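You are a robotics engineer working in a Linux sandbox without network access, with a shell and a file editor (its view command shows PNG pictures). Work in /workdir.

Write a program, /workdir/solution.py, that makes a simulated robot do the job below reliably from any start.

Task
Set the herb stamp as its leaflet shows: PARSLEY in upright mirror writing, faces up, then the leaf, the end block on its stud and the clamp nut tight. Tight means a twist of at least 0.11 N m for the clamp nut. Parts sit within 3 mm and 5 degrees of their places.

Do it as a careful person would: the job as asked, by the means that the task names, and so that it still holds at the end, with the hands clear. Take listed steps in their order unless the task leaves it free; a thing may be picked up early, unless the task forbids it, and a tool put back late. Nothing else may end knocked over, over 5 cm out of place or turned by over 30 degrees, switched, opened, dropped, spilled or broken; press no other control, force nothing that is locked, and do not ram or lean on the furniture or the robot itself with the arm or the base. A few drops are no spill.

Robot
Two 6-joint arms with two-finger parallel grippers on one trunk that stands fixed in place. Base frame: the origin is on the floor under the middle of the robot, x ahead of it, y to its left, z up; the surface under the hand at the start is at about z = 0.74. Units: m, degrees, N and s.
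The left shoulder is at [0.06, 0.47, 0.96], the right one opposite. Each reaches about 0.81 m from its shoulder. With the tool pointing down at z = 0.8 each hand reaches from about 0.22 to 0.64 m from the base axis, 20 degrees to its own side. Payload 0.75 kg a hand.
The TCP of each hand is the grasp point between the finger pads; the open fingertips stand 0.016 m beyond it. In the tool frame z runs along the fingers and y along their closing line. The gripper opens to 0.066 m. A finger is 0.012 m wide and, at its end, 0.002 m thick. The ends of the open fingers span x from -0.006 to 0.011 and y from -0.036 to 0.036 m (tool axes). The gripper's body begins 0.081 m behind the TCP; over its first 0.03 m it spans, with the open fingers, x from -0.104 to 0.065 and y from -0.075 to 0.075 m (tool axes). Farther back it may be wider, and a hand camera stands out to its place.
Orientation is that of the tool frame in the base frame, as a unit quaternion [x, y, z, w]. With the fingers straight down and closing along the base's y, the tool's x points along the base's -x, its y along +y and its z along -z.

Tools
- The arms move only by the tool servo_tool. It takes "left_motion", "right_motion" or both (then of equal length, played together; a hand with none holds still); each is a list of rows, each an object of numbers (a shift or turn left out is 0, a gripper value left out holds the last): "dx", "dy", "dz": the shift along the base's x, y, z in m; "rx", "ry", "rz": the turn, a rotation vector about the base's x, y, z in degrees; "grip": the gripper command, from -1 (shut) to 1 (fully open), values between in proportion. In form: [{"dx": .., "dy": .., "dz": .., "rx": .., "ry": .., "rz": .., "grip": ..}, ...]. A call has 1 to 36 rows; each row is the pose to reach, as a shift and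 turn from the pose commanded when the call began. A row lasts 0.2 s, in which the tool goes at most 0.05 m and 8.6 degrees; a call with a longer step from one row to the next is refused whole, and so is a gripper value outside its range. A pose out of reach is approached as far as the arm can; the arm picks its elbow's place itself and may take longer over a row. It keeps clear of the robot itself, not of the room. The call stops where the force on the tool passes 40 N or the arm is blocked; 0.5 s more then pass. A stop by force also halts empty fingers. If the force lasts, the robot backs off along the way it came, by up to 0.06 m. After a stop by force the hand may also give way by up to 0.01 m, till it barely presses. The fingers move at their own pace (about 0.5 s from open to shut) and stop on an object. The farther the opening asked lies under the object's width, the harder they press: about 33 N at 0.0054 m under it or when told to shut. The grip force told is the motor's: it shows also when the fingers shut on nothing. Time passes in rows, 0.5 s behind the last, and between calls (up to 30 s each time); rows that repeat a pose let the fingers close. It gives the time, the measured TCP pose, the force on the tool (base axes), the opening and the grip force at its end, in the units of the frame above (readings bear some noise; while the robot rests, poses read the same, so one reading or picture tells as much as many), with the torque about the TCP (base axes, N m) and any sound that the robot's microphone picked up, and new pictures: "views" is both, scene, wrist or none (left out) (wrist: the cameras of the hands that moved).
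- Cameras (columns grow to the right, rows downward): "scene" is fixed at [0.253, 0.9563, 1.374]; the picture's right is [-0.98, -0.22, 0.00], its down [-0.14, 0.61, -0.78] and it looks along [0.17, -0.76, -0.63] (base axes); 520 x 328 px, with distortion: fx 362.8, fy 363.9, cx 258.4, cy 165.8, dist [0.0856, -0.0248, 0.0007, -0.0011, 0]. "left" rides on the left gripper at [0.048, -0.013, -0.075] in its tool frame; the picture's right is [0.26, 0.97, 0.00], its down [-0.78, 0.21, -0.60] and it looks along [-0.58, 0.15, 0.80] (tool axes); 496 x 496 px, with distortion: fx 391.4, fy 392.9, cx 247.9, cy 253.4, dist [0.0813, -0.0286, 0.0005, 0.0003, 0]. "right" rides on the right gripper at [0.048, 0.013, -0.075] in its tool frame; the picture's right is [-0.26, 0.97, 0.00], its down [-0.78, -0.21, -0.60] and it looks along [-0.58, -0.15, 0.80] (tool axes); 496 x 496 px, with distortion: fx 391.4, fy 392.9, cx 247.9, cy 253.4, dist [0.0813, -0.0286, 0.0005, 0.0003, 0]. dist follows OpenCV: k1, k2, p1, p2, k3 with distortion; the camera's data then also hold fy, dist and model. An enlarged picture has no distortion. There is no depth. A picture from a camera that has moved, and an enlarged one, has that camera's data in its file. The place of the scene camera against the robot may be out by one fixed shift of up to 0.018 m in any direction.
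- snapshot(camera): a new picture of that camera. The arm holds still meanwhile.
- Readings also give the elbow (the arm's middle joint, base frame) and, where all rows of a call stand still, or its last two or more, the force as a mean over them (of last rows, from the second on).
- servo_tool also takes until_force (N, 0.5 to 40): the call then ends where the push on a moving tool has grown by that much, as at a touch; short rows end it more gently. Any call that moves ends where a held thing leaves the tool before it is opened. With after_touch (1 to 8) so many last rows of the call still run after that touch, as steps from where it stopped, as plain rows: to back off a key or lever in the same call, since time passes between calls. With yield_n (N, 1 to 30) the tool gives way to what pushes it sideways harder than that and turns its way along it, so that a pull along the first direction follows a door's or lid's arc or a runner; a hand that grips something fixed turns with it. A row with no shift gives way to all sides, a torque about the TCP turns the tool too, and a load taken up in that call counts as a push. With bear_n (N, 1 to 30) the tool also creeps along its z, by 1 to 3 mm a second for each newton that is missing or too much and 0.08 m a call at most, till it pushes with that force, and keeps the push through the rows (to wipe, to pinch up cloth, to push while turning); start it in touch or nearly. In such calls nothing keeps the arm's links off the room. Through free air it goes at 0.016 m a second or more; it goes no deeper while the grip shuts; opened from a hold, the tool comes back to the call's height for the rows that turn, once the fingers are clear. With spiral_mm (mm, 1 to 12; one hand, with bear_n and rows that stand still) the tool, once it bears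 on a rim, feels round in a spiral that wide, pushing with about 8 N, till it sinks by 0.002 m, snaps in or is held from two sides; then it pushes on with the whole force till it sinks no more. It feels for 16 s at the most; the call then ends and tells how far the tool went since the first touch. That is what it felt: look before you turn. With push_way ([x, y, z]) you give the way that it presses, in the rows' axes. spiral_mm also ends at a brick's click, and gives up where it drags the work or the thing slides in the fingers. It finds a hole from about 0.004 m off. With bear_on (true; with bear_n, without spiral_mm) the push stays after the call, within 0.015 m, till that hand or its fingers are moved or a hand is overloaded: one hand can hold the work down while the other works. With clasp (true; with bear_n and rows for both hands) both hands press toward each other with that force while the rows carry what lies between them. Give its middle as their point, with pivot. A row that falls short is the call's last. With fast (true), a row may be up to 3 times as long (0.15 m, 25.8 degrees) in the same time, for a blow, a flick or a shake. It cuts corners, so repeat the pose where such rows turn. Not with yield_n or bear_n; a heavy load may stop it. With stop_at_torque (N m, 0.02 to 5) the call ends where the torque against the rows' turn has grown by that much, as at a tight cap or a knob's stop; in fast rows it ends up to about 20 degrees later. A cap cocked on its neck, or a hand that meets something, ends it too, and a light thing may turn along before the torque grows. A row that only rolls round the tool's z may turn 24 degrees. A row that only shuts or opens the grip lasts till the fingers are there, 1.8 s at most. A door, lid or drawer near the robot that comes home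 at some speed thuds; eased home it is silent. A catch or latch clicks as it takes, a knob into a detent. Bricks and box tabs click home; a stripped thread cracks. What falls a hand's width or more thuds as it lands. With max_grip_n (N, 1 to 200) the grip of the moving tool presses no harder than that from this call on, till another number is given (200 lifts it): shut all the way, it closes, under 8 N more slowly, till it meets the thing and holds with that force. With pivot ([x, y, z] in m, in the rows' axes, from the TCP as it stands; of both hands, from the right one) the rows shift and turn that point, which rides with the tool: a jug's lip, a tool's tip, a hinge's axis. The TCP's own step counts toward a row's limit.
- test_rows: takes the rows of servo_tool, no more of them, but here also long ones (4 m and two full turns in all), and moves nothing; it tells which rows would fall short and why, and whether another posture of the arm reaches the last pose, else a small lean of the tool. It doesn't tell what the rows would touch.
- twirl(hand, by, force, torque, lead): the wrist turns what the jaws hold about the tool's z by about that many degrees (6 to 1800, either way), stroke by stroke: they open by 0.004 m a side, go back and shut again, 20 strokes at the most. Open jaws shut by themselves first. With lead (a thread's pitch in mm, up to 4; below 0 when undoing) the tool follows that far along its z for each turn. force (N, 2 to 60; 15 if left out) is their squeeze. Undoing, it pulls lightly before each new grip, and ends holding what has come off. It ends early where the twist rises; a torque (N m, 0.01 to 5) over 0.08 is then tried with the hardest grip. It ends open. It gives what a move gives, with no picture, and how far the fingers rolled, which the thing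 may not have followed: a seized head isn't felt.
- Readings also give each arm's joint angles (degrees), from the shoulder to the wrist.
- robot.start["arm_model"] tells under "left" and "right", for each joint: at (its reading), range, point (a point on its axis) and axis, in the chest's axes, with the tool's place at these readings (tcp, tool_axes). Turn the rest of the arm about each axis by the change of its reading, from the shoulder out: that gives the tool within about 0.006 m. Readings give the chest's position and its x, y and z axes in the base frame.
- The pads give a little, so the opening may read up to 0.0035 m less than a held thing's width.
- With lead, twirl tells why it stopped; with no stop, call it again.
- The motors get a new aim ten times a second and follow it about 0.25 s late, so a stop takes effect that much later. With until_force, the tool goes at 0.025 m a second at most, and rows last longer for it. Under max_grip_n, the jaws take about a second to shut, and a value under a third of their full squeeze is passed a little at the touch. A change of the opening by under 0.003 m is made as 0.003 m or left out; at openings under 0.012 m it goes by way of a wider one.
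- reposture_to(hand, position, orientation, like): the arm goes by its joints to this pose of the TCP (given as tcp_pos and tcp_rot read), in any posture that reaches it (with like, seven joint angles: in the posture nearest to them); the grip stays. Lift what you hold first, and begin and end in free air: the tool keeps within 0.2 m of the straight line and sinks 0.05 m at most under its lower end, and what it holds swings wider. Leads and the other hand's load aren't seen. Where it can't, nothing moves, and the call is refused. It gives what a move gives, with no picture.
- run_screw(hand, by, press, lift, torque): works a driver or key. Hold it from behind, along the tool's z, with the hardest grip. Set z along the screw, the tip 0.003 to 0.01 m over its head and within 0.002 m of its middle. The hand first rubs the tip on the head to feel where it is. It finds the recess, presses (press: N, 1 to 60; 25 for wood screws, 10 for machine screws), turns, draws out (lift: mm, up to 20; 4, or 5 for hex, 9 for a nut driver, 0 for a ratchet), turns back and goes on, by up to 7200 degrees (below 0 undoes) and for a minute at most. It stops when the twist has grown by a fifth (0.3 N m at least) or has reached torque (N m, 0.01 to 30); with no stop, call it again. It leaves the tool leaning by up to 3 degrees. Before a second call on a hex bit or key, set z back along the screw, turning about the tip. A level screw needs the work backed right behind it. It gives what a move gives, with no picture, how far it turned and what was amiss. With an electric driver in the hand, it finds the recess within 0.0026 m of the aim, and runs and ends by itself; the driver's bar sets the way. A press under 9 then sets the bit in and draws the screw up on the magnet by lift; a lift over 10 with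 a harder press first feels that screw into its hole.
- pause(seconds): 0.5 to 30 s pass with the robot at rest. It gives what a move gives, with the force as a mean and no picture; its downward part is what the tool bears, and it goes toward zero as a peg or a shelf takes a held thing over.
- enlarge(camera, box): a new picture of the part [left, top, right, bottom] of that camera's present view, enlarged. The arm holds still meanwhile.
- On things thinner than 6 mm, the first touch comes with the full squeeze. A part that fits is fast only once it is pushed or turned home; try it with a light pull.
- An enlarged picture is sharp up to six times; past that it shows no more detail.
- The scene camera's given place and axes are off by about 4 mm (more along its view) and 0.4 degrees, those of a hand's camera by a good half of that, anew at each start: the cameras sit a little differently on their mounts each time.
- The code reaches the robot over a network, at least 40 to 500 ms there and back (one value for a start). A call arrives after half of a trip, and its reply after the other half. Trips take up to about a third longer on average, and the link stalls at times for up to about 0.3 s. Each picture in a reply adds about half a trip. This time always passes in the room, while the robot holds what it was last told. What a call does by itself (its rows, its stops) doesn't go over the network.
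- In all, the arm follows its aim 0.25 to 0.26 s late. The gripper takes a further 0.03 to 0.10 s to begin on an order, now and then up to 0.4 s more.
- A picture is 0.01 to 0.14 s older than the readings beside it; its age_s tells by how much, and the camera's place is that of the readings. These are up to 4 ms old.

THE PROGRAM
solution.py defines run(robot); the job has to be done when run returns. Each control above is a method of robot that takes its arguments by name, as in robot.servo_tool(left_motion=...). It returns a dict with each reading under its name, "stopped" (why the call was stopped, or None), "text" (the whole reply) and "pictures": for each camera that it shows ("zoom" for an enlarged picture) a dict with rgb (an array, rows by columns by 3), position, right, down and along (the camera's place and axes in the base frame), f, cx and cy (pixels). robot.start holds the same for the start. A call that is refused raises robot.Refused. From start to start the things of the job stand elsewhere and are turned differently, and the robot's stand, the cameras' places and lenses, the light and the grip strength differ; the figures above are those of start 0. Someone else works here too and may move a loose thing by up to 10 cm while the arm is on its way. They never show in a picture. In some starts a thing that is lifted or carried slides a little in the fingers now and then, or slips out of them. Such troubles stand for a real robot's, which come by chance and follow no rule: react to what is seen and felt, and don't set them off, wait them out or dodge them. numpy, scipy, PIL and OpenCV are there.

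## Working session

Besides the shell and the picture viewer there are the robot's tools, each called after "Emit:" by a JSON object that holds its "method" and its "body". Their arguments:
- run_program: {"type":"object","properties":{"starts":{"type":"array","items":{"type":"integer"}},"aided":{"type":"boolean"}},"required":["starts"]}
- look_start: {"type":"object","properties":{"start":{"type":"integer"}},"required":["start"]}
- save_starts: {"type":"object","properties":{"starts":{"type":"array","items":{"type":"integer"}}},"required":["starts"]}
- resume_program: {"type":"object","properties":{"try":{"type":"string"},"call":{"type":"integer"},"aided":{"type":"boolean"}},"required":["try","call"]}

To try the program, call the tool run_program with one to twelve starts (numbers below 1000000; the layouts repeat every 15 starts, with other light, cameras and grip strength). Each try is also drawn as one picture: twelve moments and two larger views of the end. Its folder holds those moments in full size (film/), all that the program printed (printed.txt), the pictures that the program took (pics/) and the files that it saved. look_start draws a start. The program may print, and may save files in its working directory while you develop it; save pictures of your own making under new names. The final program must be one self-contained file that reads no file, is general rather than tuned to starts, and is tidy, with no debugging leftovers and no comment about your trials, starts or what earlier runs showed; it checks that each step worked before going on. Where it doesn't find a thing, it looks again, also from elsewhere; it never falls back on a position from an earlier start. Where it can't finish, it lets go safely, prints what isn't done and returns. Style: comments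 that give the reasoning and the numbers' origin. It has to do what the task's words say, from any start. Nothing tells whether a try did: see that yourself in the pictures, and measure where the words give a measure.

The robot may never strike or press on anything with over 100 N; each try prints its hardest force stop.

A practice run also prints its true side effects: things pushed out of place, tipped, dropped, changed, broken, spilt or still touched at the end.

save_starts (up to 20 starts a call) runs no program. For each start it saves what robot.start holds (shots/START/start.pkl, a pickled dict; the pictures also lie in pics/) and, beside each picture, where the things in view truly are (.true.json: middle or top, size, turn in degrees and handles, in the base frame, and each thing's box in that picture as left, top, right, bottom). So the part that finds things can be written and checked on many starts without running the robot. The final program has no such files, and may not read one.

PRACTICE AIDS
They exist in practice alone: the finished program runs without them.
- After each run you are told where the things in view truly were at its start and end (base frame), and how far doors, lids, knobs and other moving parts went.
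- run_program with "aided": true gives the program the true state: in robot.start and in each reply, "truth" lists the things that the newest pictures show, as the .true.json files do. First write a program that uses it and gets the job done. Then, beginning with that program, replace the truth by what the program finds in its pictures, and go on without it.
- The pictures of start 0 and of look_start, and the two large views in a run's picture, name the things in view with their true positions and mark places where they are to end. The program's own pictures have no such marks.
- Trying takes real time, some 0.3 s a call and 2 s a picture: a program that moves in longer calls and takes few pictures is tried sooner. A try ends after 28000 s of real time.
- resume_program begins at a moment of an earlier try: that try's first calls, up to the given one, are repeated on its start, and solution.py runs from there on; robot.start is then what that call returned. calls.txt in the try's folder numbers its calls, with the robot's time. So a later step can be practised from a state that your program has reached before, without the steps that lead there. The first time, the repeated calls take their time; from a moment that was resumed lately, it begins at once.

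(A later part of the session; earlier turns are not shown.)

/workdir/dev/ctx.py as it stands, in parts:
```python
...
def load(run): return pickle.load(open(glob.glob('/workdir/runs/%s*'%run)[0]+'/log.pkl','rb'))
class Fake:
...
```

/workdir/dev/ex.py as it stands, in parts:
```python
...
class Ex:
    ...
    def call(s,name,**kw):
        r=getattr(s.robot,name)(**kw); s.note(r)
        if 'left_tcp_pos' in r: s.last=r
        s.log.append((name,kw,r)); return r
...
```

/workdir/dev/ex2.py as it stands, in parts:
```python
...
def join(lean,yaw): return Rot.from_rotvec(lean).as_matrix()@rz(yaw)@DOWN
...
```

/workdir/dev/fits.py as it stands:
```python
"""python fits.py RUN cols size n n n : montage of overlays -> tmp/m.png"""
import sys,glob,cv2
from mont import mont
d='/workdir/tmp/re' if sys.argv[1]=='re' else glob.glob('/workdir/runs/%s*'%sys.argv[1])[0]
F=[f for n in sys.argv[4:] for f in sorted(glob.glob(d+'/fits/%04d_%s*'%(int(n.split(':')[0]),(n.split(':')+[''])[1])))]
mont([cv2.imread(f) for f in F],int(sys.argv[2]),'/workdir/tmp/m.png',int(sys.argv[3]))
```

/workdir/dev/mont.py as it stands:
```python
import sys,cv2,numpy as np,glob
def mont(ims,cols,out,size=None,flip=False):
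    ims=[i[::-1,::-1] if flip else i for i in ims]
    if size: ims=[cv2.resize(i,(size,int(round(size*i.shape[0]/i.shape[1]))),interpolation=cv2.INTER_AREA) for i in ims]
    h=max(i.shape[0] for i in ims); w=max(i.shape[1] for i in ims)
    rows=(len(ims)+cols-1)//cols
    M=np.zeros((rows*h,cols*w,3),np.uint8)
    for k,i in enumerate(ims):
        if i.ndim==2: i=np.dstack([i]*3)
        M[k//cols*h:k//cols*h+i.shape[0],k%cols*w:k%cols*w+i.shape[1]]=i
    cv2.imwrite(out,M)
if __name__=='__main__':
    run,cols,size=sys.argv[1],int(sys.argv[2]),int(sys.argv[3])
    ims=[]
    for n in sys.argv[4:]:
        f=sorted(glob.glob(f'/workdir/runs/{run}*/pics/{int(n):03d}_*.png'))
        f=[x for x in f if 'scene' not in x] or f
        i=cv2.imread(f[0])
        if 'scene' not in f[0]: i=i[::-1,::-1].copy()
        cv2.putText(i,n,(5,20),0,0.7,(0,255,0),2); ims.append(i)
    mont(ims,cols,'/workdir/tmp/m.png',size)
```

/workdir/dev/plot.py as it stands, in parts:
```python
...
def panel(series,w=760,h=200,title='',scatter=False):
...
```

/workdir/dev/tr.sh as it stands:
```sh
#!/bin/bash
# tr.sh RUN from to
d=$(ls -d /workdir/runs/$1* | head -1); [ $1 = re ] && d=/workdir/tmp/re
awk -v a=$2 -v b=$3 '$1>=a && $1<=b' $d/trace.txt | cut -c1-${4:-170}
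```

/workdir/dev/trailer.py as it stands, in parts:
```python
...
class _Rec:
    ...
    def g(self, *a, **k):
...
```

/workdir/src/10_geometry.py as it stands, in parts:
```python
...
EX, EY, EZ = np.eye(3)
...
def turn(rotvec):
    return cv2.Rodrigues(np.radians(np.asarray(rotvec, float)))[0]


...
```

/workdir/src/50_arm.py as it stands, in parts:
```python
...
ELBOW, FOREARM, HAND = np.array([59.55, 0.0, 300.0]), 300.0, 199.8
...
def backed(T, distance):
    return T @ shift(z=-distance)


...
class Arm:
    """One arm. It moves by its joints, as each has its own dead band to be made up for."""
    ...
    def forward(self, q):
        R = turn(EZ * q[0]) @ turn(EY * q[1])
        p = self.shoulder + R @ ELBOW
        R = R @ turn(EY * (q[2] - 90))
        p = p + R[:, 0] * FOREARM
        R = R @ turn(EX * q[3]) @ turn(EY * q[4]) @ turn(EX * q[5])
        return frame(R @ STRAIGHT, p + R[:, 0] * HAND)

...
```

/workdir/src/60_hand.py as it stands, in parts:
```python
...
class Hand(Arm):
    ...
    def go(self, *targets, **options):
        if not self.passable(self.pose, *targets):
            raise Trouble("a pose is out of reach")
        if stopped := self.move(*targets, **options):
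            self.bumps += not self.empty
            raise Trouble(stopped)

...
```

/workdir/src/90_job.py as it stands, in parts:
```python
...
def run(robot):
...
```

View /workdir/tmp/m.png

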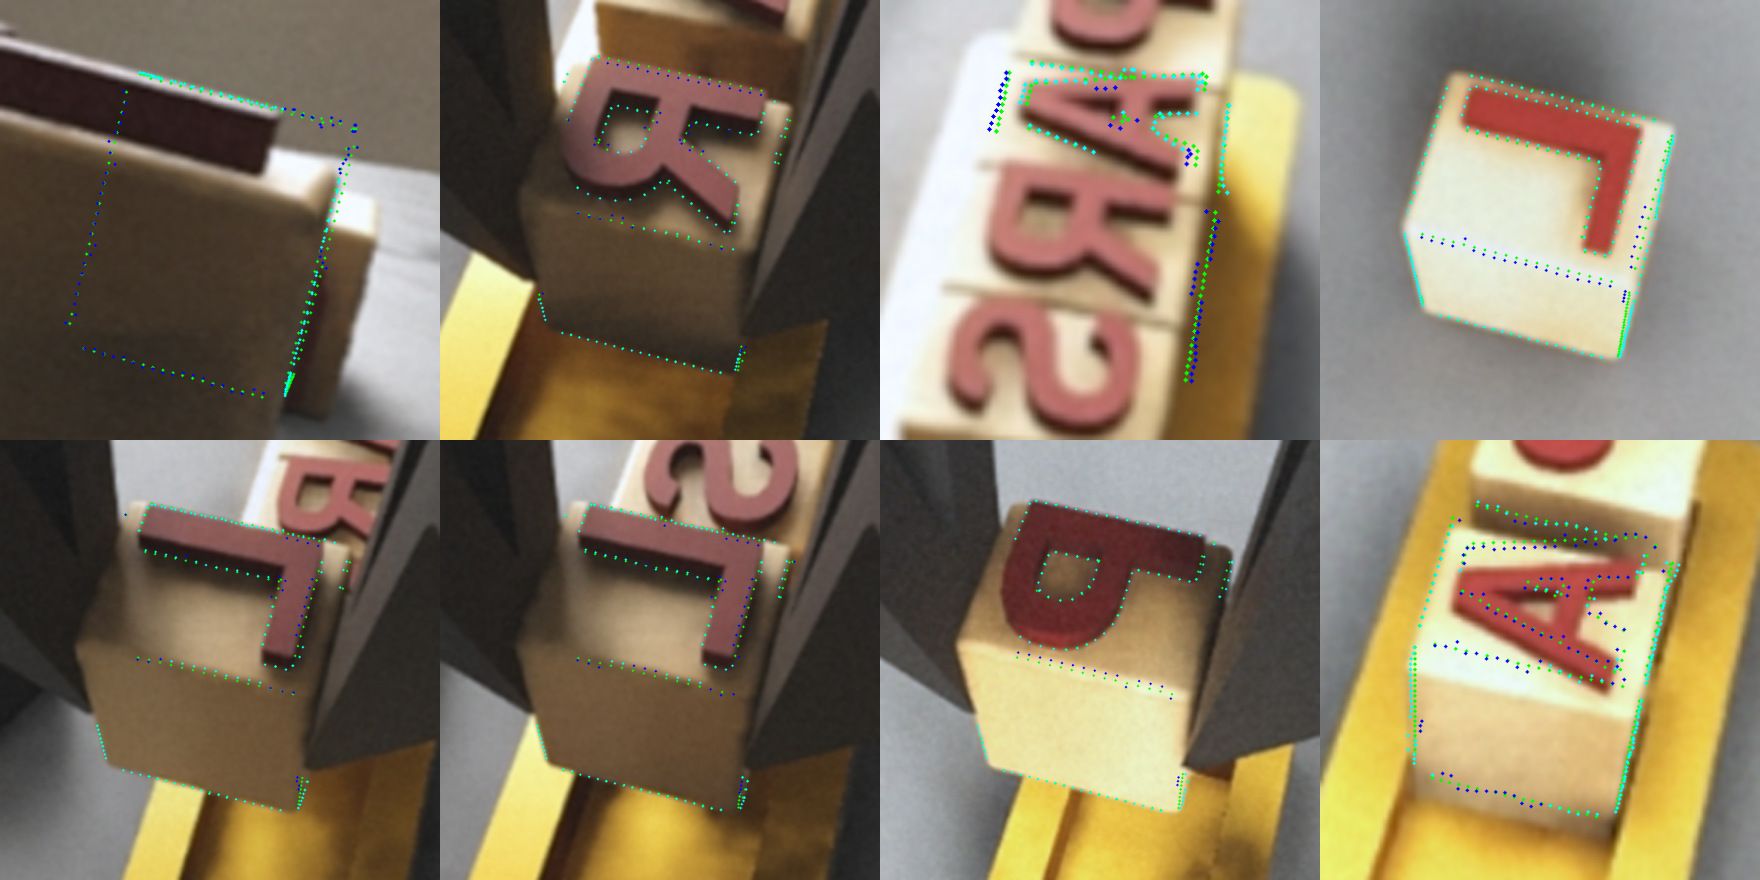

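```bash
cd /workdir/dev; cat plot.py
```

```text
import cv2,numpy as np
def panel(series,w=760,h=200,title='',scatter=False):
    im=np.full((h,w,3),255,np.uint8)
    xs=np.concatenate([np.asarray(s[0],float) for s in series]); ys=np.concatenate([np.asarray(s[1],float) for s in series])
    x0,x1,y0,y1=xs.min(),xs.max()+1e-9,np.nanmin(ys),np.nanmax(ys)+1e-9
    f=lambda x,y:(int(50+(x-x0)/(x1-x0)*(w-60)),int(h-15-(y-y0)/(y1-y0)*(h-30)))
    for y in np.linspace(y0,y1,5):
        cv2.line(im,f(x0,y),f(x1,y),(225,225,225),1); cv2.putText(im,'%.2f'%y,(0,f(x0,y)[1]+4),0,0.38,(0,0,0),1)
    if y0<0<y1: cv2.line(im,f(x0,0),f(x1,0),(120,120,120),1)
    cv2.putText(im,'%s  x:%.2f..%.2f'%(title,x0,x1),(60,11),0,0.42,(0,0,0),1)
    for (x,y),c in zip(series,[(255,0,0),(0,0,255),(0,150,0),(200,0,200),(0,160,200),(90,90,90)]*3):
        p=[f(a,b) for a,b in zip(x,y) if np.isfinite(b)]
        if not scatter: cv2.polylines(im,[np.array(p)],False,c,1,cv2.LINE_AA)
        for q in p: cv2.circle(im,q,2,c,-1)
    return im
```

```bash
cd /workdir/dev; cat > lag2.py <<'E'
import pickle,glob,numpy as np
from ctx import *
from plot import panel
start=pickle.load(open('/workdir/shots/0/start.pkl','rb')); A={s:Arm(Fake(start),s) for s in('left','right')}
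def levers(a,q):
    R=turn(EY*q[1]); e=R@ELBOW; R=R@turn(EY*(q[2]-90)); w=e+R[:,0]*FOREARM
    R=R@turn(EX*q[3])@turn(EY*q[4]); t=w+R[:,0]*HAND
    return e[0],w[0],t[0]
F=sorted(glob.glob('../tmp/moves_030_*.pkl'))
if __name__=='__main__':
  cols=[]
  for c,f in enumerate([F[i] for i in (0,2,4,6,7)]):
    M=[m for m in pickle.load(open(f,'rb')) if not m['touch'] and not m['stopped']]; P=[]
    for r,j in enumerate((0,1,2,4)):
        S=[]
        for side in('left','right'):
            X=[m for m in M if m['side']==side]
            lev=np.array([levers(A[side],m['q']) for m in X]); lag=np.array([m['pushed']-m['q'] for m in X]); way=np.sign(np.round(np.array([m['pushed']-m['rest'] for m in X]),3)); went=np.array([m['q']-m['before'] for m in X])
            x={0:lev[:,1],1:lev[:,1],2:lev[:,1]-lev[:,0],4:lev[:,2]-lev[:,1]}[j]
            for w in(-1,1):
                ok=(np.abs(went[:,j])>0.3)&(way[:,j]==w); S.append((x[ok],np.clip(lag[ok,j],-3,1.2)))
        P.append(panel(S,380,240,f[-7:-4]+' j%d'%j,True))
    cols.append(np.vstack(P))
  cv2.imwrite('../tmp/m.png',np.hstack(cols))
E
python lag2.py
```

```text
(no output)
```

View /workdir/tmp/m.png

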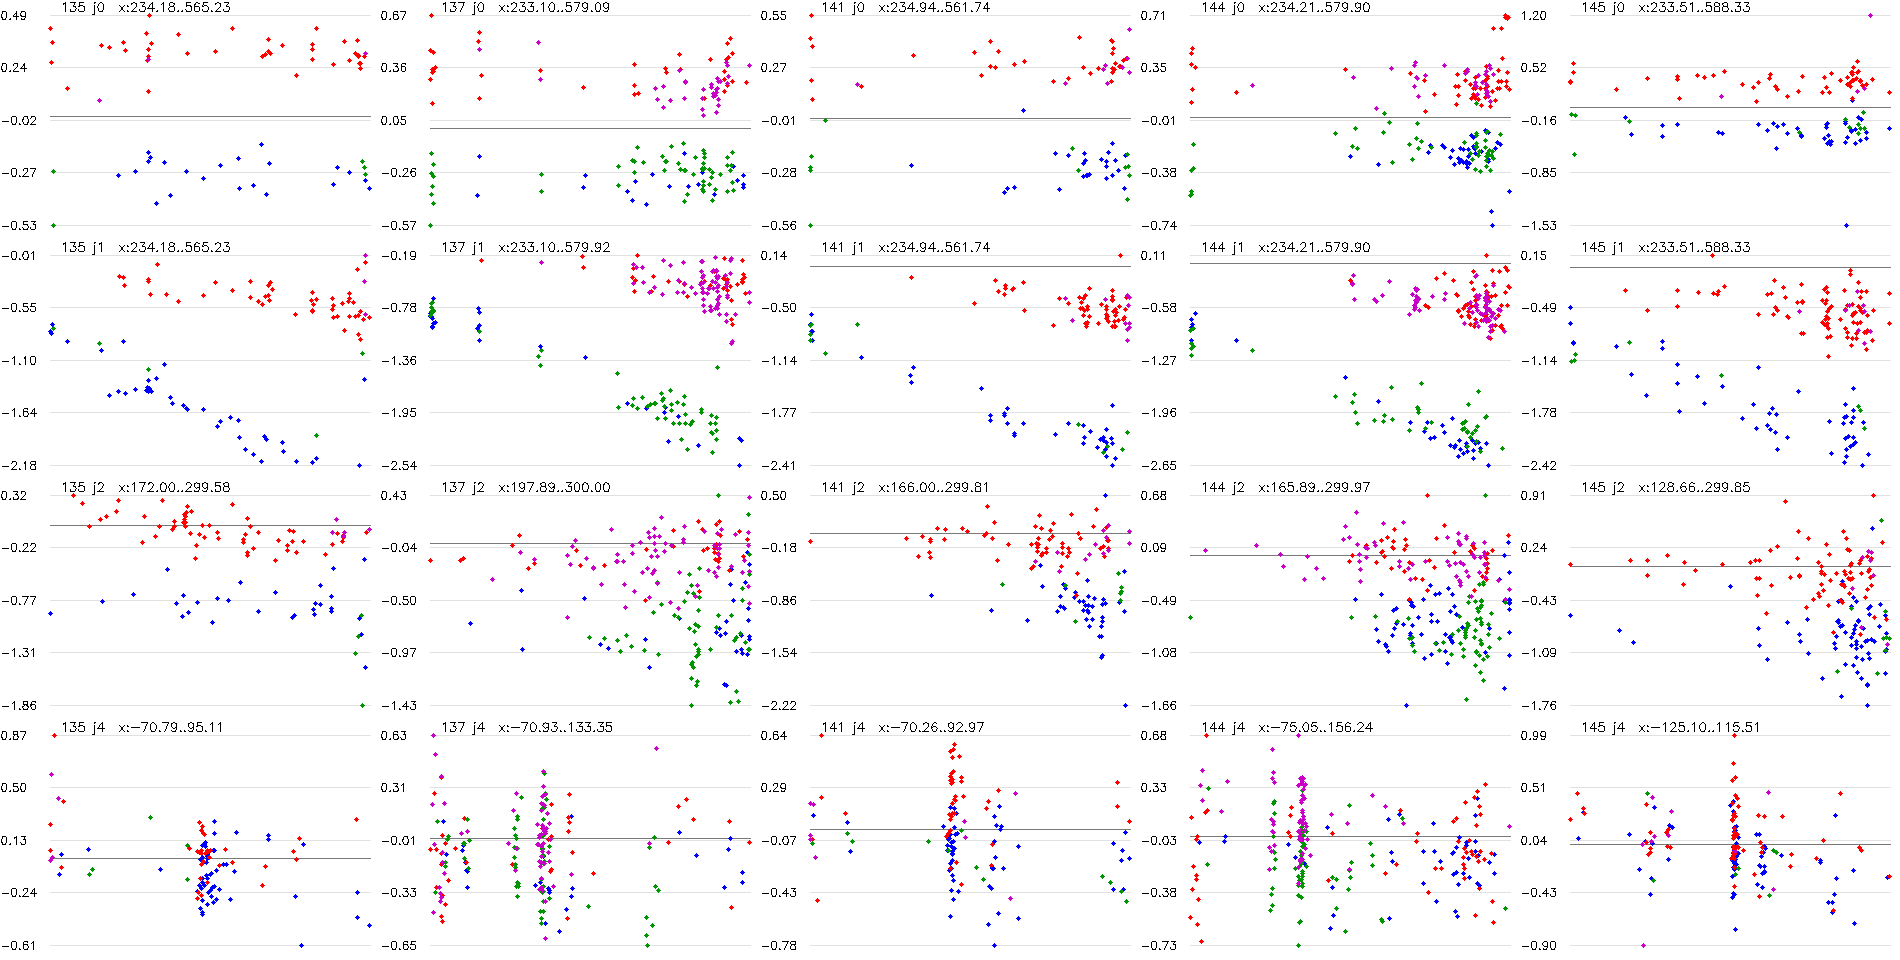

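```bash
cd /workdir/dev; cat > lag3.py <<'E'
from lag2 import *
np.set_printoptions(precision=3,suppress=True,linewidth=200)
def rob(X,y):
    w=np.ones(len(y))
    for _ in range(20):
        c=np.linalg.lstsq(X*w[:,None],y*w,rcond=None)[0]; r=y-X@c; s=1.48*np.median(np.abs(r)); w=1/np.sqrt(1+(r/(2*s))**2)
    return c,r,s
R=[]
for c,f in enumerate(F):
    for m in pickle.load(open(f,'rb')):
        if not m['touch'] and not m['stopped'] and m['held']!='holder': m['run']=c; R.append(m)
lev=np.array([levers(A[m['side']],m['q']) for m in R])/1000; lag=np.array([m['pushed']-m['q'] for m in R]); way=np.sign(np.round(np.array([m['pushed']-m['rest'] for m in R]),3)); went=np.array([m['q']-m['before'] for m in R]); run=np.array([m['run']*2+(m['side']=='right') for m in R])
e,w,t=lev.T; one=np.ones(len(R))
def side_lever(m):
    q=m['q']; R_=turn(EY*(q[1]+q[2]-90)); ax=R_[:,0]; h=(R_@turn(EX*q[3])@turn(EY*q[4]))[:,0]*HAND
    ay=(R_@turn(EX*q[3]))[:,1]
    return np.cross(h,-EZ)@ax/1000,np.cross(h,-EZ)@ay/1000
sl=np.array([side_lever(m) for m in R])
if __name__=='__main__':
  for j,name,feats in((0,'w',[w]),(1,'w',[w]),(1,'t',[t]),(1,'mid',[(w+t)/2]),(1,'e,w,t',[e,w,t]),(2,'w-e',[w-e]),(2,'t-e',[t-e]),(2,'mid',[(t+w)/2-e]),(2,'both',[w-e,t-w]),(3,'s',[sl[:,0]]),(4,'s',[sl[:,1]]),(5,'-',[])):
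    for lo,hi in((0.3,2),(2,999)):
        ok=(np.abs(went[:,j])>lo)&(np.abs(went[:,j])<hi)&(way[:,j]!=0)
        X=np.stack([one,*feats,way[:,j],*[way[:,j]*f for f in feats]],1)
        c,r,s=rob(X[ok],lag[ok,j]); say(j,name,lo,ok.sum(),c,'sd %.3f'%s,'per-run mean sd %.3f'%np.std([np.median(r[run[ok]==k]) for k in range(16) if (run[ok]==k).sum()>10]),'fric sd %.3f'%np.std([np.median((r*way[ok,j])[run[ok]==k]) for k in range(16) if (run[ok]==k).sum()>10]))
E
python lag3.py
```

```text
0 w 0.3 203 [ 0.021 -0.059  0.345 -0.181] sd 0.090 per-run mean sd 0.043 fric sd 0.042
0 w 2 681 [ 0.033 -0.054  0.33  -0.109] sd 0.105 per-run mean sd 0.023 fric sd 0.035
1 w 0.3 121 [ 0.069 -2.577  0.211  1.017] sd 0.177 per-run mean sd 0.063 fric sd 0.042
1 w 2 1050 [ 0.202 -2.907 -0.04   1.618] sd 0.180 per-run mean sd 0.059 fric sd 0.051
1 t 0.3 121 [ 0.034 -2.502  0.023  1.409] sd 0.183 per-run mean sd 0.063 fric sd 0.052
1 t 2 1050 [-0.055 -2.322 -0.076  1.616] sd 0.174 per-run mean sd 0.053 fric sd 0.036
1 mid 0.3 121 [ 0.097 -2.635  0.099  1.256] sd 0.175 per-run mean sd 0.064 fric sd 0.057
1 mid 2 1050 [ 0.118 -2.714 -0.064  1.643] sd 0.161 per-run mean sd 0.050 fric sd 0.037
1 e,w,t 0.3 121 [ 0.104 -0.359 -0.623 -1.857  0.208  0.755 -0.916  1.588] sd 0.175 per-run mean sd 0.041 fric sd 0.042
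1 e,w,t 2 1050 [ 0.02  -0.261 -1.423 -0.981  0.176  0.979 -0.122  0.824] sd 0.163 per-run mean sd 0.050 fric sd 0.029
2 w-e 0.3 405 [-0.157 -1.33   0.289  0.309] sd 0.213 per-run mean sd 0.108 fric sd 0.050
2 w-e 2 814 [-0.328 -0.585  0.551 -0.592] sd 0.234 per-run mean sd 0.074 fric sd 0.045
2 t-e 0.3 405 [-0.453 -0.173  0.454 -0.313] sd 0.211 per-run mean sd 0.101 fric sd 0.046
2 t-e 2 814 [-0.386 -0.351  0.394 -0.005] sd 0.243 per-run mean sd 0.078 fric sd 0.047
2 mid 0.3 405 [-0.298 -0.769  0.392 -0.094] sd 0.214 per-run mean sd 0.111 fric sd 0.049
2 mid 2 814 [-0.238 -0.899  0.456 -0.242] sd 0.237 per-run mean sd 0.079 fric sd 0.047
2 both 0.3 405 [-0.218 -1.126  0.582  0.332  0.17  -0.313] sd 0.214 per-run mean sd 0.095 fric sd 0.044
2 both 2 814 [-0.232 -0.931 -0.301  0.512 -0.454  0.044] sd 0.234 per-run mean sd 0.077 fric sd 0.045
3 s 0.3 375 [ 0.009 -1.902  0.07  -1.238] sd 0.159 per-run mean sd 0.071 fric sd 0.051
3 s 2 455 [ 0.006 -3.049  0.094 -0.171] sd 0.163 per-run mean sd 0.052 fric sd 0.026
4 s 0.3 211 [ 0.011 -2.317  0.052 -0.138] sd 0.233 per-run mean sd 0.077 fric sd 0.061
4 s 2 1018 [-0.046 -1.126  0.091  0.765] sd 0.202 per-run mean sd 0.055 fric sd 0.040
5 - 0.3 275 [0.003 0.227] sd 0.204 per-run mean sd 0.081 fric sd 0.071
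5 - 2 751 [-0.01   0.274] sd 0.217 per-run mean sd 0.073 fric sd 0.055
```

```bash
cd /workdir/dev; cat > lag4.py <<'E'
from lag3 import *
mid=(w+t)/2
sag=np.stack([0*one,0.12-2.7*mid,-0.24-0.9*(mid-e),-2.7*sl[:,0],-0.03-1.3*sl[:,1],0*one],1)
fr=np.stack([0.27*one,1.53*mid,0.39*one,0.09*one,0.09*one,0.26*one],1)
res=lag-sag-way*fr; Q=np.array([m['q'] for m in R]); calls=np.array([m['call'] for m in R])
if __name__=='__main__':
  for j in range(6):
    ok=(np.abs(went[:,j])>0.15)&(way[:,j]!=0)&(np.abs(res[:,j])<0.9)
    out=[]
    for lo,hi in((0.15,1),(1,4),(4,999)):
        k=np.flatnonzero(ok[1:]&ok[:-1]&(run[1:]==run[:-1])&(np.abs(went[1:,j])>lo)&(np.abs(went[1:,j])<hi))
        same=way[k,j]==way[k+1,j]
        out.append('%g..%g n%d sd%.2f r_same %.2f r_opp %.2f'%(lo,hi,len(k),res[k+1,j].std(),np.corrcoef(res[k[same],j],res[k[same]+1,j])[0,1],np.corrcoef(res[k[~same],j],res[k[~same]+1,j])[0,1]))
    say(j,' | '.join(out))
    # periodogram
    per=np.geomspace(0.8,60,3000); P=0
    for k in range(16):
        s=ok&(run==k)
        if s.sum()>40: P=P+np.abs(np.exp(2j*np.pi*Q[s,j]/per[:,None])@(res[s,j]-res[s,j].mean()))**2/s.sum()/res[s,j].var()
    i=np.argsort(-P)[:1]; say('   period',per[i],P[i],np.median(P))
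  ok=(np.abs(went)>0.15).all(1)&(np.abs(res)<0.9).all(1); say(np.corrcoef(res[ok].T))
E
python lag4.py
```

```text
0 0.15..1 n191 sd0.09 r_same 0.04 r_opp -0.01 | 1..4 n126 sd0.13 r_same -0.04 r_opp 0.05 | 4..999 n380 sd0.12 r_same 0.09 r_opp 0.03
   period [4.58] [29.037] 15.36450789611688
1 0.15..1 n107 sd0.22 r_same 0.47 r_opp 0.33 | 1..4 n147 sd0.19 r_same 0.15 r_opp -0.05 | 4..999 n678 sd0.19 r_same 0.11 r_opp 0.11
   period [5.146] [26.003] 14.10733820280981
2 0.15..1 n227 sd0.26 r_same 0.39 r_opp 0.46 | 1..4 n207 sd0.27 r_same 0.11 r_opp 0.26 | 4..999 n549 sd0.26 r_same 0.19 r_opp 0.16
   period [1.565] [24.02] 12.276465640521138
3 0.15..1 n277 sd0.19 r_same 0.21 r_opp 0.27 | 1..4 n82 sd0.19 r_same 0.23 r_opp 0.11 | 4..999 n308 sd0.22 r_same 0.04 r_opp 0.27
   period [1.234] [41.825] 16.40968096721735
4 0.15..1 n173 sd0.23 r_same 0.40 r_opp 0.09 | 1..4 n178 sd0.24 r_same 0.24 r_opp -0.01 | 4..999 n657 sd0.22 r_same 0.16 r_opp 0.11
   period [33.879] [30.11] 15.40434020550833
5 0.15..1 n230 sd0.22 r_same 0.35 r_opp 0.33 | 1..4 n90 sd0.25 r_same 0.18 r_opp 0.20 | 4..999 n487 sd0.25 r_same 0.19 r_opp 0.10
   period [4.076] [29.57] 14.538323540479134
[[ 1.     0.054  0.004 -0.2   -0.002  0.301]
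 [ 0.054  1.    -0.602 -0.104  0.208  0.142]
 [ 0.004 -0.602  1.     0.081 -0.497 -0.104]
 [-0.2   -0.104  0.081  1.     0.001 -0.535]
 [-0.002  0.208 -0.497  0.001  1.    -0.018]
 [ 0.301  0.142 -0.104 -0.535 -0.018  1.   ]]
```

```bash
cd /workdir/dev; cat > lag5.py <<'E'
from lag4 import *
def cart(m,d):
    a=A[m['side']]; q=m['q']; v=a.forward(q+d)[:3,3]-a.forward(q)[:3,3]; return turn(-EZ*q[0])@v
ok=(np.abs(went[:,:3])>0.3).all(1)&(way[:,:3]!=0).all(1)&np.array([m['sure'] for m in R])
used=np.array([m['lags'][:,0]+w_*m['lags'][:,1] for m,w_ in zip(R,way)])
for nm,sel in(('big',ok&(np.abs(went).max(1)>8)),('small',ok&(np.abs(went).max(1)<=8))):
    for name,r in(('fixed',res),('kalman',lag-used)):
        C=np.array([cart(R[i],-r[i]) for i in np.flatnonzero(sel)]); say(nm,name,len(C),'mean',C.mean(0),'robust sd',1.48*np.median(np.abs(C-np.median(C,0)),0),'p95',np.percentile(np.abs(C),95,axis=0))
    C=np.array([turn(-EZ*R[i]['q'][0])@R[i]['miss'] for i in np.flatnonzero(sel)]); say(nm,'actual',C.mean(0),1.48*np.median(np.abs(C-np.median(C,0)),0),np.percentile(np.abs(C),95,axis=0))
# per-run cartesian means for the fixed model
for k in range(16):
    sel=ok&(run==k)
    if sel.sum()>15:
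        C=np.array([cart(R[i],-res[i]) for i in np.flatnonzero(sel)]); up=way[sel,1]<0
        say(k,sel.sum(),'up',np.median(C[up],0),'down',np.median(C[~up],0))
# joint reading noise: consecutive still calls
L=load('030_start141'); d=[]
for (n,k,r),(n2,k2,r2) in zip(L,L[1:]):
    if 'left_tcp_pos' in r and 'left_tcp_pos' in r2 and np.allclose(r['left_tcp_pos'],r2['left_tcp_pos'],atol=2e-4): d.append(np.subtract(r['left_joint angles'],r2['left_joint angles']))
say(len(d),np.std(d,0))
E
python lag5.py
```

```text
big fixed 702 mean [-0.141 -0.009 -0.106] robust sd [0.982 0.731 0.89 ] p95 [1.916 1.799 2.439]
big kalman 702 mean [-0.32  -0.092 -0.758] robust sd [1.598 1.065 3.324] p95 [3.331 2.775 7.433]
big actual [-0.277 -0.094 -0.768] [1.618 1.064 3.255] [3.316 2.778 7.41 ]
small fixed 110 mean [-0.421 -0.161 -0.16 ] robust sd [1.265 0.864 0.723] p95 [2.525 1.568 2.107]
small kalman 110 mean [-0.495 -0.531 -0.709] robust sd [1.205 1.259 1.368] p95 [3.49  2.836 6.736]
small actual [-0.467 -0.535 -0.722] [1.183 1.286 1.356] [3.49  2.885 6.778]
0 60 up [ 0.374  0.028 -0.123] down [-0.336 -0.356 -0.366]
2 68 up [ 0.546  0.048 -0.171] down [-0.863  0.196 -0.748]
3 20 up [-0.273 -0.647  0.577] down [-0.609  0.166 -0.074]
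4 55 up [-0.015 -0.073  0.197] down [-0.585 -0.079  0.313]
5 90 up [ 0.128 -0.33   0.288] down [-0.46  -0.122 -0.148]
6 32 up [ 0.226 -0.263  0.669] down [-0.616 -0.027 -0.66 ]
7 66 up [-0.535  0.251  0.387] down [-1.344  0.36   0.053]
8 55 up [0.22  0.279 0.31 ] down [-0.43  -0.044 -0.615]
9 20 up [-0.084 -0.237  0.218] down [-0.179  0.257 -0.624]
10 32 up [ 0.187 -0.002  0.199] down [-0.619 -0.153 -0.369]
11 55 up [-0.275 -0.281 -0.074] down [-1.186  0.113 -0.542]
12 72 up [ 0.592 -0.034  0.165] down [-0.288  0.073 -0.12 ]
13 80 up [ 0.679 -0.429 -0.213] down [-0.127 -0.46  -0.33 ]
14 84 up [0.605 0.22  0.228] down [-0.497 -0.105 -0.561]
162 [0.019 0.017 0.    0.04  0.064 0.051 1.637]
```

```bash
cd /workdir/dev; cat > lag6.py <<'E'
from lag4 import *
P=[]
for j in (0,1,2,4):
    ex=way[:,j]*(lag[:,j]+went[:,j]-sag[:,j])-fr[:,j]; go=way[:,j]*went[:,j]
    small=(np.abs(went).max(1)<3)&(way[:,j]!=0)&(np.abs(ex)<1.2)&(np.abs(go)<1.3)
    P.append(panel([(ex[small&(way[:,j]==s)],go[small&(way[:,j]==s)]) for s in(-1,1)]+[([-1.2,0,1.2],[0,0,1.2])],800,450,'j%d'%j,True))
cv2.imwrite('../tmp/m.png',np.vstack([np.hstack(P[:2]),np.hstack(P[2:])]))
E
python lag6.py
```

```text
(no output)
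```

View /workdir/tmp/m.png

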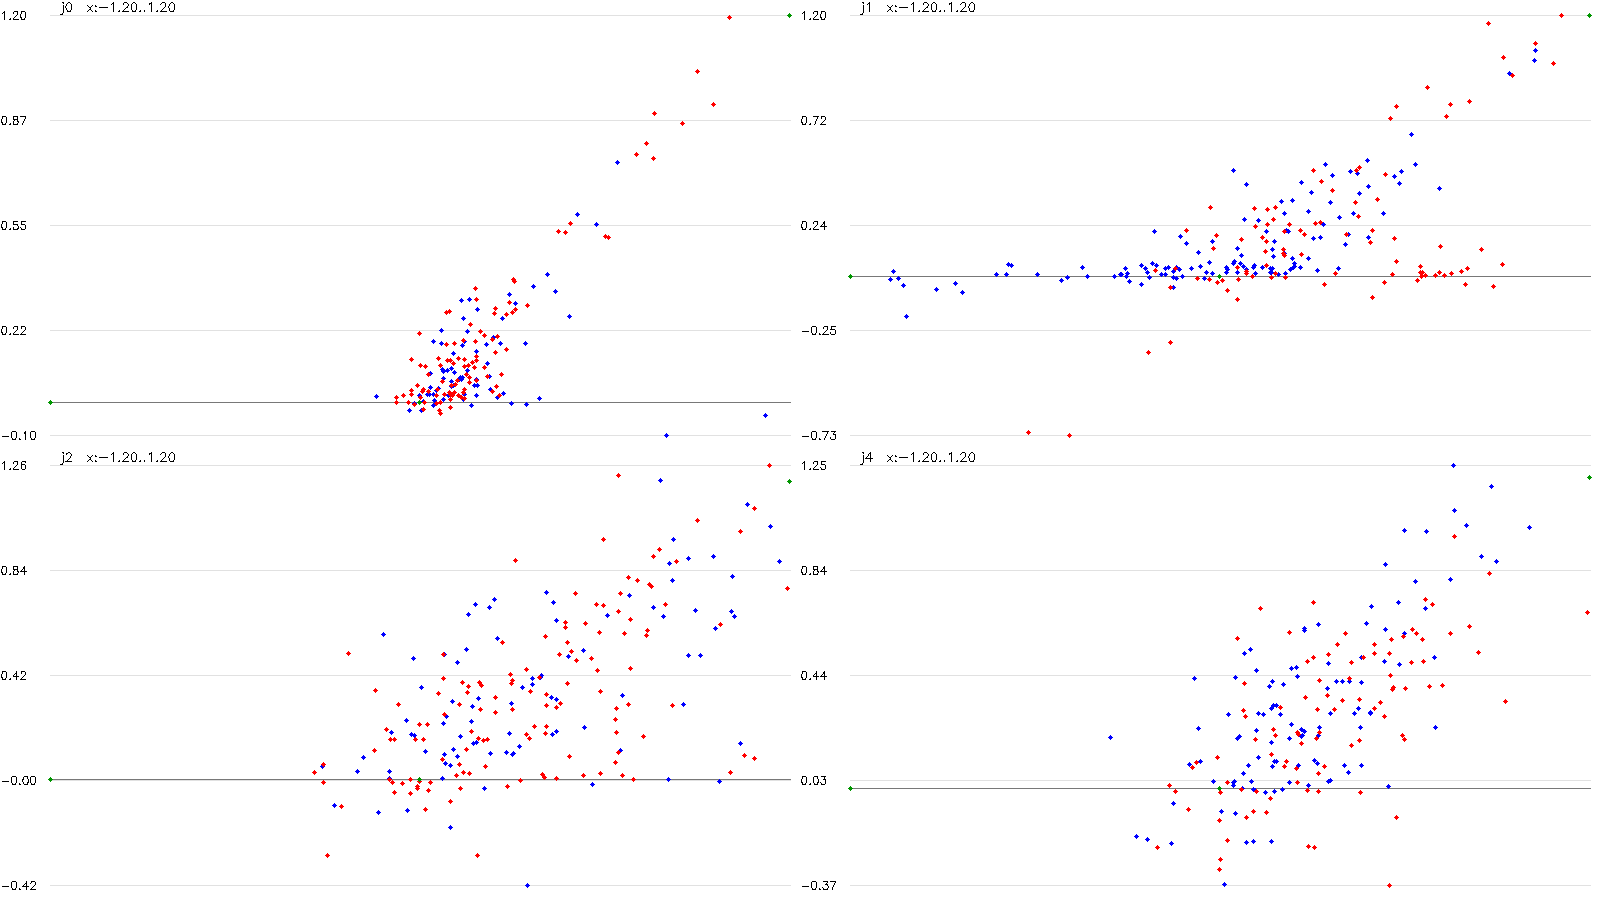

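```bash
cd /workdir/dev; cat > lag7.py <<'E'
from lag5 import *
say('-----')
def lever(a,q):
    h=lambda q:backed(a.forward(q),HAND/2)[2,3]
    return np.array([h(q)-h(q+0.01*e) for e in np.eye(6)])/np.radians(0.01)/1000
LV=np.array([lever(A[m['side']],m['q']) for m in R])
for const in (0,1):
  r2=np.zeros_like(lag)
  for j in range(6):
    k=(np.abs(went[:,j])>0.3)&(way[:,j]!=0)
    X=np.stack([one*const,LV[:,j],way[:,j],way[:,j]*np.abs(LV[:,j])*(j==1)],1)
    c,r,s=rob(X[k],lag[k,j]); r2[:,j]=lag[:,j]-X@c; say(j,c,'%.3f'%s)
  C=np.array([cart(R[i],-r2[i]) for i in np.flatnonzero(ok)]); say('mean',C.mean(0),'robust sd',1.48*np.median(np.abs(C-np.median(C,0)),0),'p95',np.percentile(np.abs(C),95,axis=0))
held=np.array([str(m['held']) for m in R])[ok]
for h in('None','end block','clamp nut','P'): say(h,np.median(C[held==h],0),(held==h).sum())
# trim gain
for g in(0,0.1,0.2,0.3,0.5):
    tr=np.zeros((16,6)); r3=r2.copy()
    for i in range(len(R)):
        r3[i]-=tr[run[i]]; d=(way[i]!=0); tr[run[i]]+=d*g*(np.clip(r2[i],-.35,.35)-tr[run[i]])
    for sel in(ok&(np.abs(went).max(1)>8),ok&(np.abs(went).max(1)<8)):
        C=np.array([cart(R[i],-r3[i]) for i in np.flatnonzero(sel)]); say(g,np.median(np.abs(C),0)*1.48,end=' ')
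    say()
E
python lag7.py | sed -n '/-----/,$p'
```

```text
-----
0 [ 0.    -0.     0.272  0.   ] 0.106
1 [ 0.    -2.475 -0.116  1.727] 0.167
2 [ 0.    -1.803  0.375  0.   ] 0.238
3 [ 0.    -5.812  0.084  0.   ] 0.163
4 [ 0.    -2.436  0.086  0.   ] 0.217
5 [ 0.   -0.    0.26  0.  ] 0.222
mean [-0.23 -0.03 -0.02] robust sd [1.028 0.745 0.912] p95 [2.019 1.73  2.4  ]
0 [ 0.004 -0.     0.272  0.   ] 0.105
1 [ 0.126 -2.724 -0.044  1.595] 0.164
2 [-0.288 -0.745  0.383  0.   ] 0.234
3 [ 0.01  -5.849  0.084  0.   ] 0.166
4 [-0.044 -2.704  0.082  0.   ] 0.211
5 [-0.004 -0.     0.26   0.   ] 0.222
mean [-0.078  0.026 -0.03 ] robust sd [1.021 0.757 0.862] p95 [1.987 1.722 2.448]
None [-0.074  0.036  0.017] 653
end block [ 0.229 -0.383 -0.205] 12
clamp nut [ 0.215 -0.346 -0.877] 12
P [-0.691  0.181 -0.682] 19
0 [1.01  0.741 0.885] 0 [1.248 0.82  0.768] 
0.1 [1.009 0.771 0.93 ] 0.1 [1.111 0.868 0.862] 
0.2 [1.045 0.79  0.931] 0.2 [1.151 0.954 0.989] 
0.3 [1.069 0.862 0.931] 0.3 [1.07  1.05  0.992] 
0.5 [1.112 0.898 0.949] 0.5 [1.083 1.241 1.027] 
```

```bash
cd /workdir; bash dev/tr.sh 030_start142 150 182 170; ls runs/030_start142*/fits | awk -F'[_.]' '$1>=150 && $1<=185' | tr '\n' ' '
```

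```text
 151    move r [260.0 -600.0 980.0|y-0.0 l0.0] off [-1.4  0.2  5.5] F [-1.   0.9 -1.4] w65.8
 153    move l [462.7 134.5 814.5|y-110.2 l30.0] off [-4.   0.8 -8.9] F [-3.   3.1  1.2] w40.1
 154    track None sup 0.59 seen 1.00 d [-0.5 -2.5 7.3|-0.8 1.5 0.5] -> [471.5 165.8 763.2|y-110.6 l1.6]
 154    seen S [471.8 166.1 748.4] y69.4 true [471 164 751] y70 t90
 155    move l [469.9 161.0 759.6|y-110.6 l30.0] off [ 1.5 -0.5  4.5] F [-0.5  2.5  2.3] w40.1
 156    track None sup 0.85 seen 1.00 d [-0.5 -1.0 -0.5|-0.9 -0.1 -0.0] -> [470.8 166.0 763.8|y-110.6 l0.9]
 156    seen S [471.  165.8 748.9] y69.4 true [471 164 751] y70 t90
 157    move l [469.1 160.8 760.2|y-110.6 l30.0] off [ 3.1 -0.1  3.4] F [-0.9  1.9  3.7] w40.1
 158    move l [469.1 160.8 760.2|y-110.6 l30.0] off [ 3.  -0.2  3.6] F [-1.8  3.8  4.8] w40.1
 159    move l [469.1 160.8 760.2|y-110.6 l30.0] off [ 2.9 -0.5  3.2] F [-0.7  1.5  5.7] w40.1
 160    move l [469.1 160.8 760.2|y-110.6 l30.0] off [ 3.  -0.5  2.7] F [0.8 1.5 5. ] w39.8
 161    move l [469.1 160.8 760.2|y-110.6 l30.0] off [ 2.8 -0.4  2.6] F [0.6 1.8 5. ] w40.1
 162    grip 0 w28.3 f33 [472.2 160.3 762.4|y-110.5 l29.8]
 162 PRINT Trouble: the fingers missed the S
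 162 recover
 163   grip 42.30 w42.2 f0 [472.8 161.7 761.8|y-110.3 l29.8]
 164   move l [462.8 136.3 809.5|y-110.3 l29.8] off [ -4.7  -0.5 -11.3] F [ 0.9 -1.1 -1.3] w42.2
 164 ferry S
 164  take S grasp(left w22 lean-30 skew0 along0 cost45)
 165    renewed left [458.5 134.7 797.9|y-111.0 l29.8] 418.80
 168    move l [482.6 196.7 807.8|y69.4 l30.0] off [-2.7 -0.9 -4.5] F [-1.3  0.1  0.4] w39.4
 169    track None sup 0.70 seen 1.00 d [-0.1 6.8 2.1|-0.0 -1.2 -0.9] -> [477.2 163.4 761.7|y-109.7 l1.2]
 169    seen S [477.1 163.1 746.8] y70.3 true [473 163 751] y70 t90
 170    move l [479.0 168.2 758.1|y70.3 l30.0] off [ 2.2 -2.1  0.3] F [ 1.1 -0.5 -0.5] w39.4
 171    track None sup 0.83 seen 1.00 d [0.5 1.5 -1.8|2.4 -0.2 -0.8] -> [478.7 163.1 763.5|y-109.0 l2.4]
 171    seen S [478.1 163.2 748.6] y71.0 true [475 162 751] y70 t90
 172    move l [479.9 168.4 759.9|y71.0 l30.0] off [-1.5 -0.7 -2.8] F [ 0.3 -0.2  0. ] w39.6
 173    move l [479.9 168.4 759.9|y71.0 l30.0] off [-1.3  0.6 -2.7] F [ 0.6  0.1 -0.4] w39.4
 174    move l [479.9 168.4 759.9|y71.0 l30.0] off [-0.8  0.5 -2.5] F [ 1.1  0.5 -0.2] w39.4
 175    move l [479.9 168.4 759.9|y71.0 l30.0] off [-1.3 -0.2 -2. ] F [ 0.8 -0.4 -0.6] w39.4
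 176    move l [479.9 168.4 759.9|y71.0 l30.0] off [-0.1  0.8 -2.5] F [ 2.  -0.6 -1.5] w39.4
 177    grip 0 w28.3 f34 [478.2 169.2 758.0|y70.8 l30.0]
 177 PRINT Trouble: the fingers missed the S
 177 recover
 178   grip 42.30 w42.2 f0 [478.9 169.2 758.0|y70.9 l29.9]
 179   move l [488.2 195.1 805.7|y70.9 l29.9] off [-0.9  0.8 -1.6] F [ 0.9 -0.2 -0.7] w42.2
 179 ferry S
 179  take S grasp(left w22 lean50 skew0 along0 cost75)
 181    move l [494.2 210.0 798.4|y-109.0 l50.0] off [0.5 1.3 0.3] F [ 0.6  0.1 -0.1] w39.4
 182    track None sup 0.49 seen 1.00 d [-5.2 -2.3 5.6|-0.3 -1.8 2.2] -> [474.3 159.0 757.9|y-111.2 l1.8]
 182 PRINT Trouble: the S is not where it was
 182 recover
 182  seek S
 182   PRINT Looking for the S
 182   look_over [478.1 163.2 748.6] 130 955.00
0154_None.jpg 0156_None.jpg 0169_None.jpg 0171_None.jpg 0182_None.jpg 
```

```bash
cd /workdir/dev; python fits.py 030_start142 5 380 154 156 169 171 182; cd ..; bash dev/tr.sh 030_start142 182 215 170 | grep -v move; grep -n "seen S" runs/030_start142*/trace.txt | head -4
```

```text
 182    track None sup 0.49 seen 1.00 d [-5.2 -2.3 5.6|-0.3 -1.8 2.2] -> [474.3 159.0 757.9|y-111.2 l1.8]
 182 PRINT Trouble: the S is not where it was
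 182 recover
 182  seek S
 182   PRINT Looking for the S
 182   look_over [478.1 163.2 748.6] 130 955.00
 188  found S [487.9 157.7 757.3|90.0 -0.0 -111.7] true [477 163 751] y67 t90
 188 ferry S
 188  take S grasp(left w17 lean-35 skew9 along0 cost183)
 191    track None sup 0.87 seen 1.00 d [0.4 -5.0 0.2|-0.0 -1.4 0.3] -> [487.5 157.4 752.3|90.0 -0.3 -113.2]
 191    seen S [473.8 163.3 752.3] y-113.2 true [477 163 751] y67 t90
 193    track None sup 0.96 seen 1.00 d [-0.2 -0.3 0.4|0.3 0.0 0.5] -> [487.2 157.7 752.0|90.3 -0.5 -113.1]
 193    seen S [473.6 163.6 751.9] y-113.1 true [477 163 751] y67 t90
 194    grip 0 w15.8 f33 [468.1 166.3 757.9|y166.2 l34.9]
 194  put_down left [328.0 4.0 740.0|-0.0 -0.0 -30.0]
 197    track None sup 0.82 seen 0.69 d [0.3 1.0 0.3|0.6 0.0 0.3] -> [330.0 2.8 795.2|0.3 -0.9 -29.6]
 197    hold [-13.8 0.3 -15.7|55.6 -0.3 90.2] w15.8 at [330.0 2.8 795.2|0.3 -0.9 -29.6] true [329   1 810] y149 t4
 198   let_go left
 200     grip 37.70 w37.9 f0 [330.4 8.6 760.5|y-120.5 l55.2]
 201  seek S
 201   PRINT Looking for the S
 201   look_over [328.    4.  755.2] 130 955.00
 205  found S [329.3 0.2 738.6|-0.0 -0.0 150.4] true [327   1 755] y149 t0
 205 set_part S grasp(right w22 lean0 skew0 along0 cost0)
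 205  take S grasp(right w22 lean0 skew0 along0 cost0)
 211    track S sup 0.79 seen 1.00 d [-1.3 -1.0 2.2|-1.3 -0.5 -2.6] -> [330.9 0.4 740.9|-1.3 -0.5 147.8]
 211    seen S [330.8   0.  755.7] y147.8 true [327   1 755] y149 t0
 213    track S sup 0.85 seen 1.00 d [0.1 0.4 0.8|-0.0 -0.7 0.7] -> [330.6 -0.3 741.6|-0.0 -0.7 148.5]
 213    seen S [330.7  -0.4 756.5] y148.5 true [327   1 755] y149 t0
 215    grip 0 w20.9 f33 [331.8 0.4 768.8|y148.4 l0.3]
 215  set_block S
 215   line_up [26.5 1.8 20.0|6.0 0.0 0.0] (2.50 1.20 2.00)
251: 154    seen S [471.8 166.1 748.4] y69.4 true [471 164 751] y70 t90
254: 156    seen S [471.  165.8 748.9] y69.4 true [471 164 751] y70 t90
270: 169    seen S [477.1 163.1 746.8] y70.3 true [473 163 751] y70 t90
273: 171    seen S [478.1 163.2 748.6] y71.0 true [475 162 751] y70 t90
```

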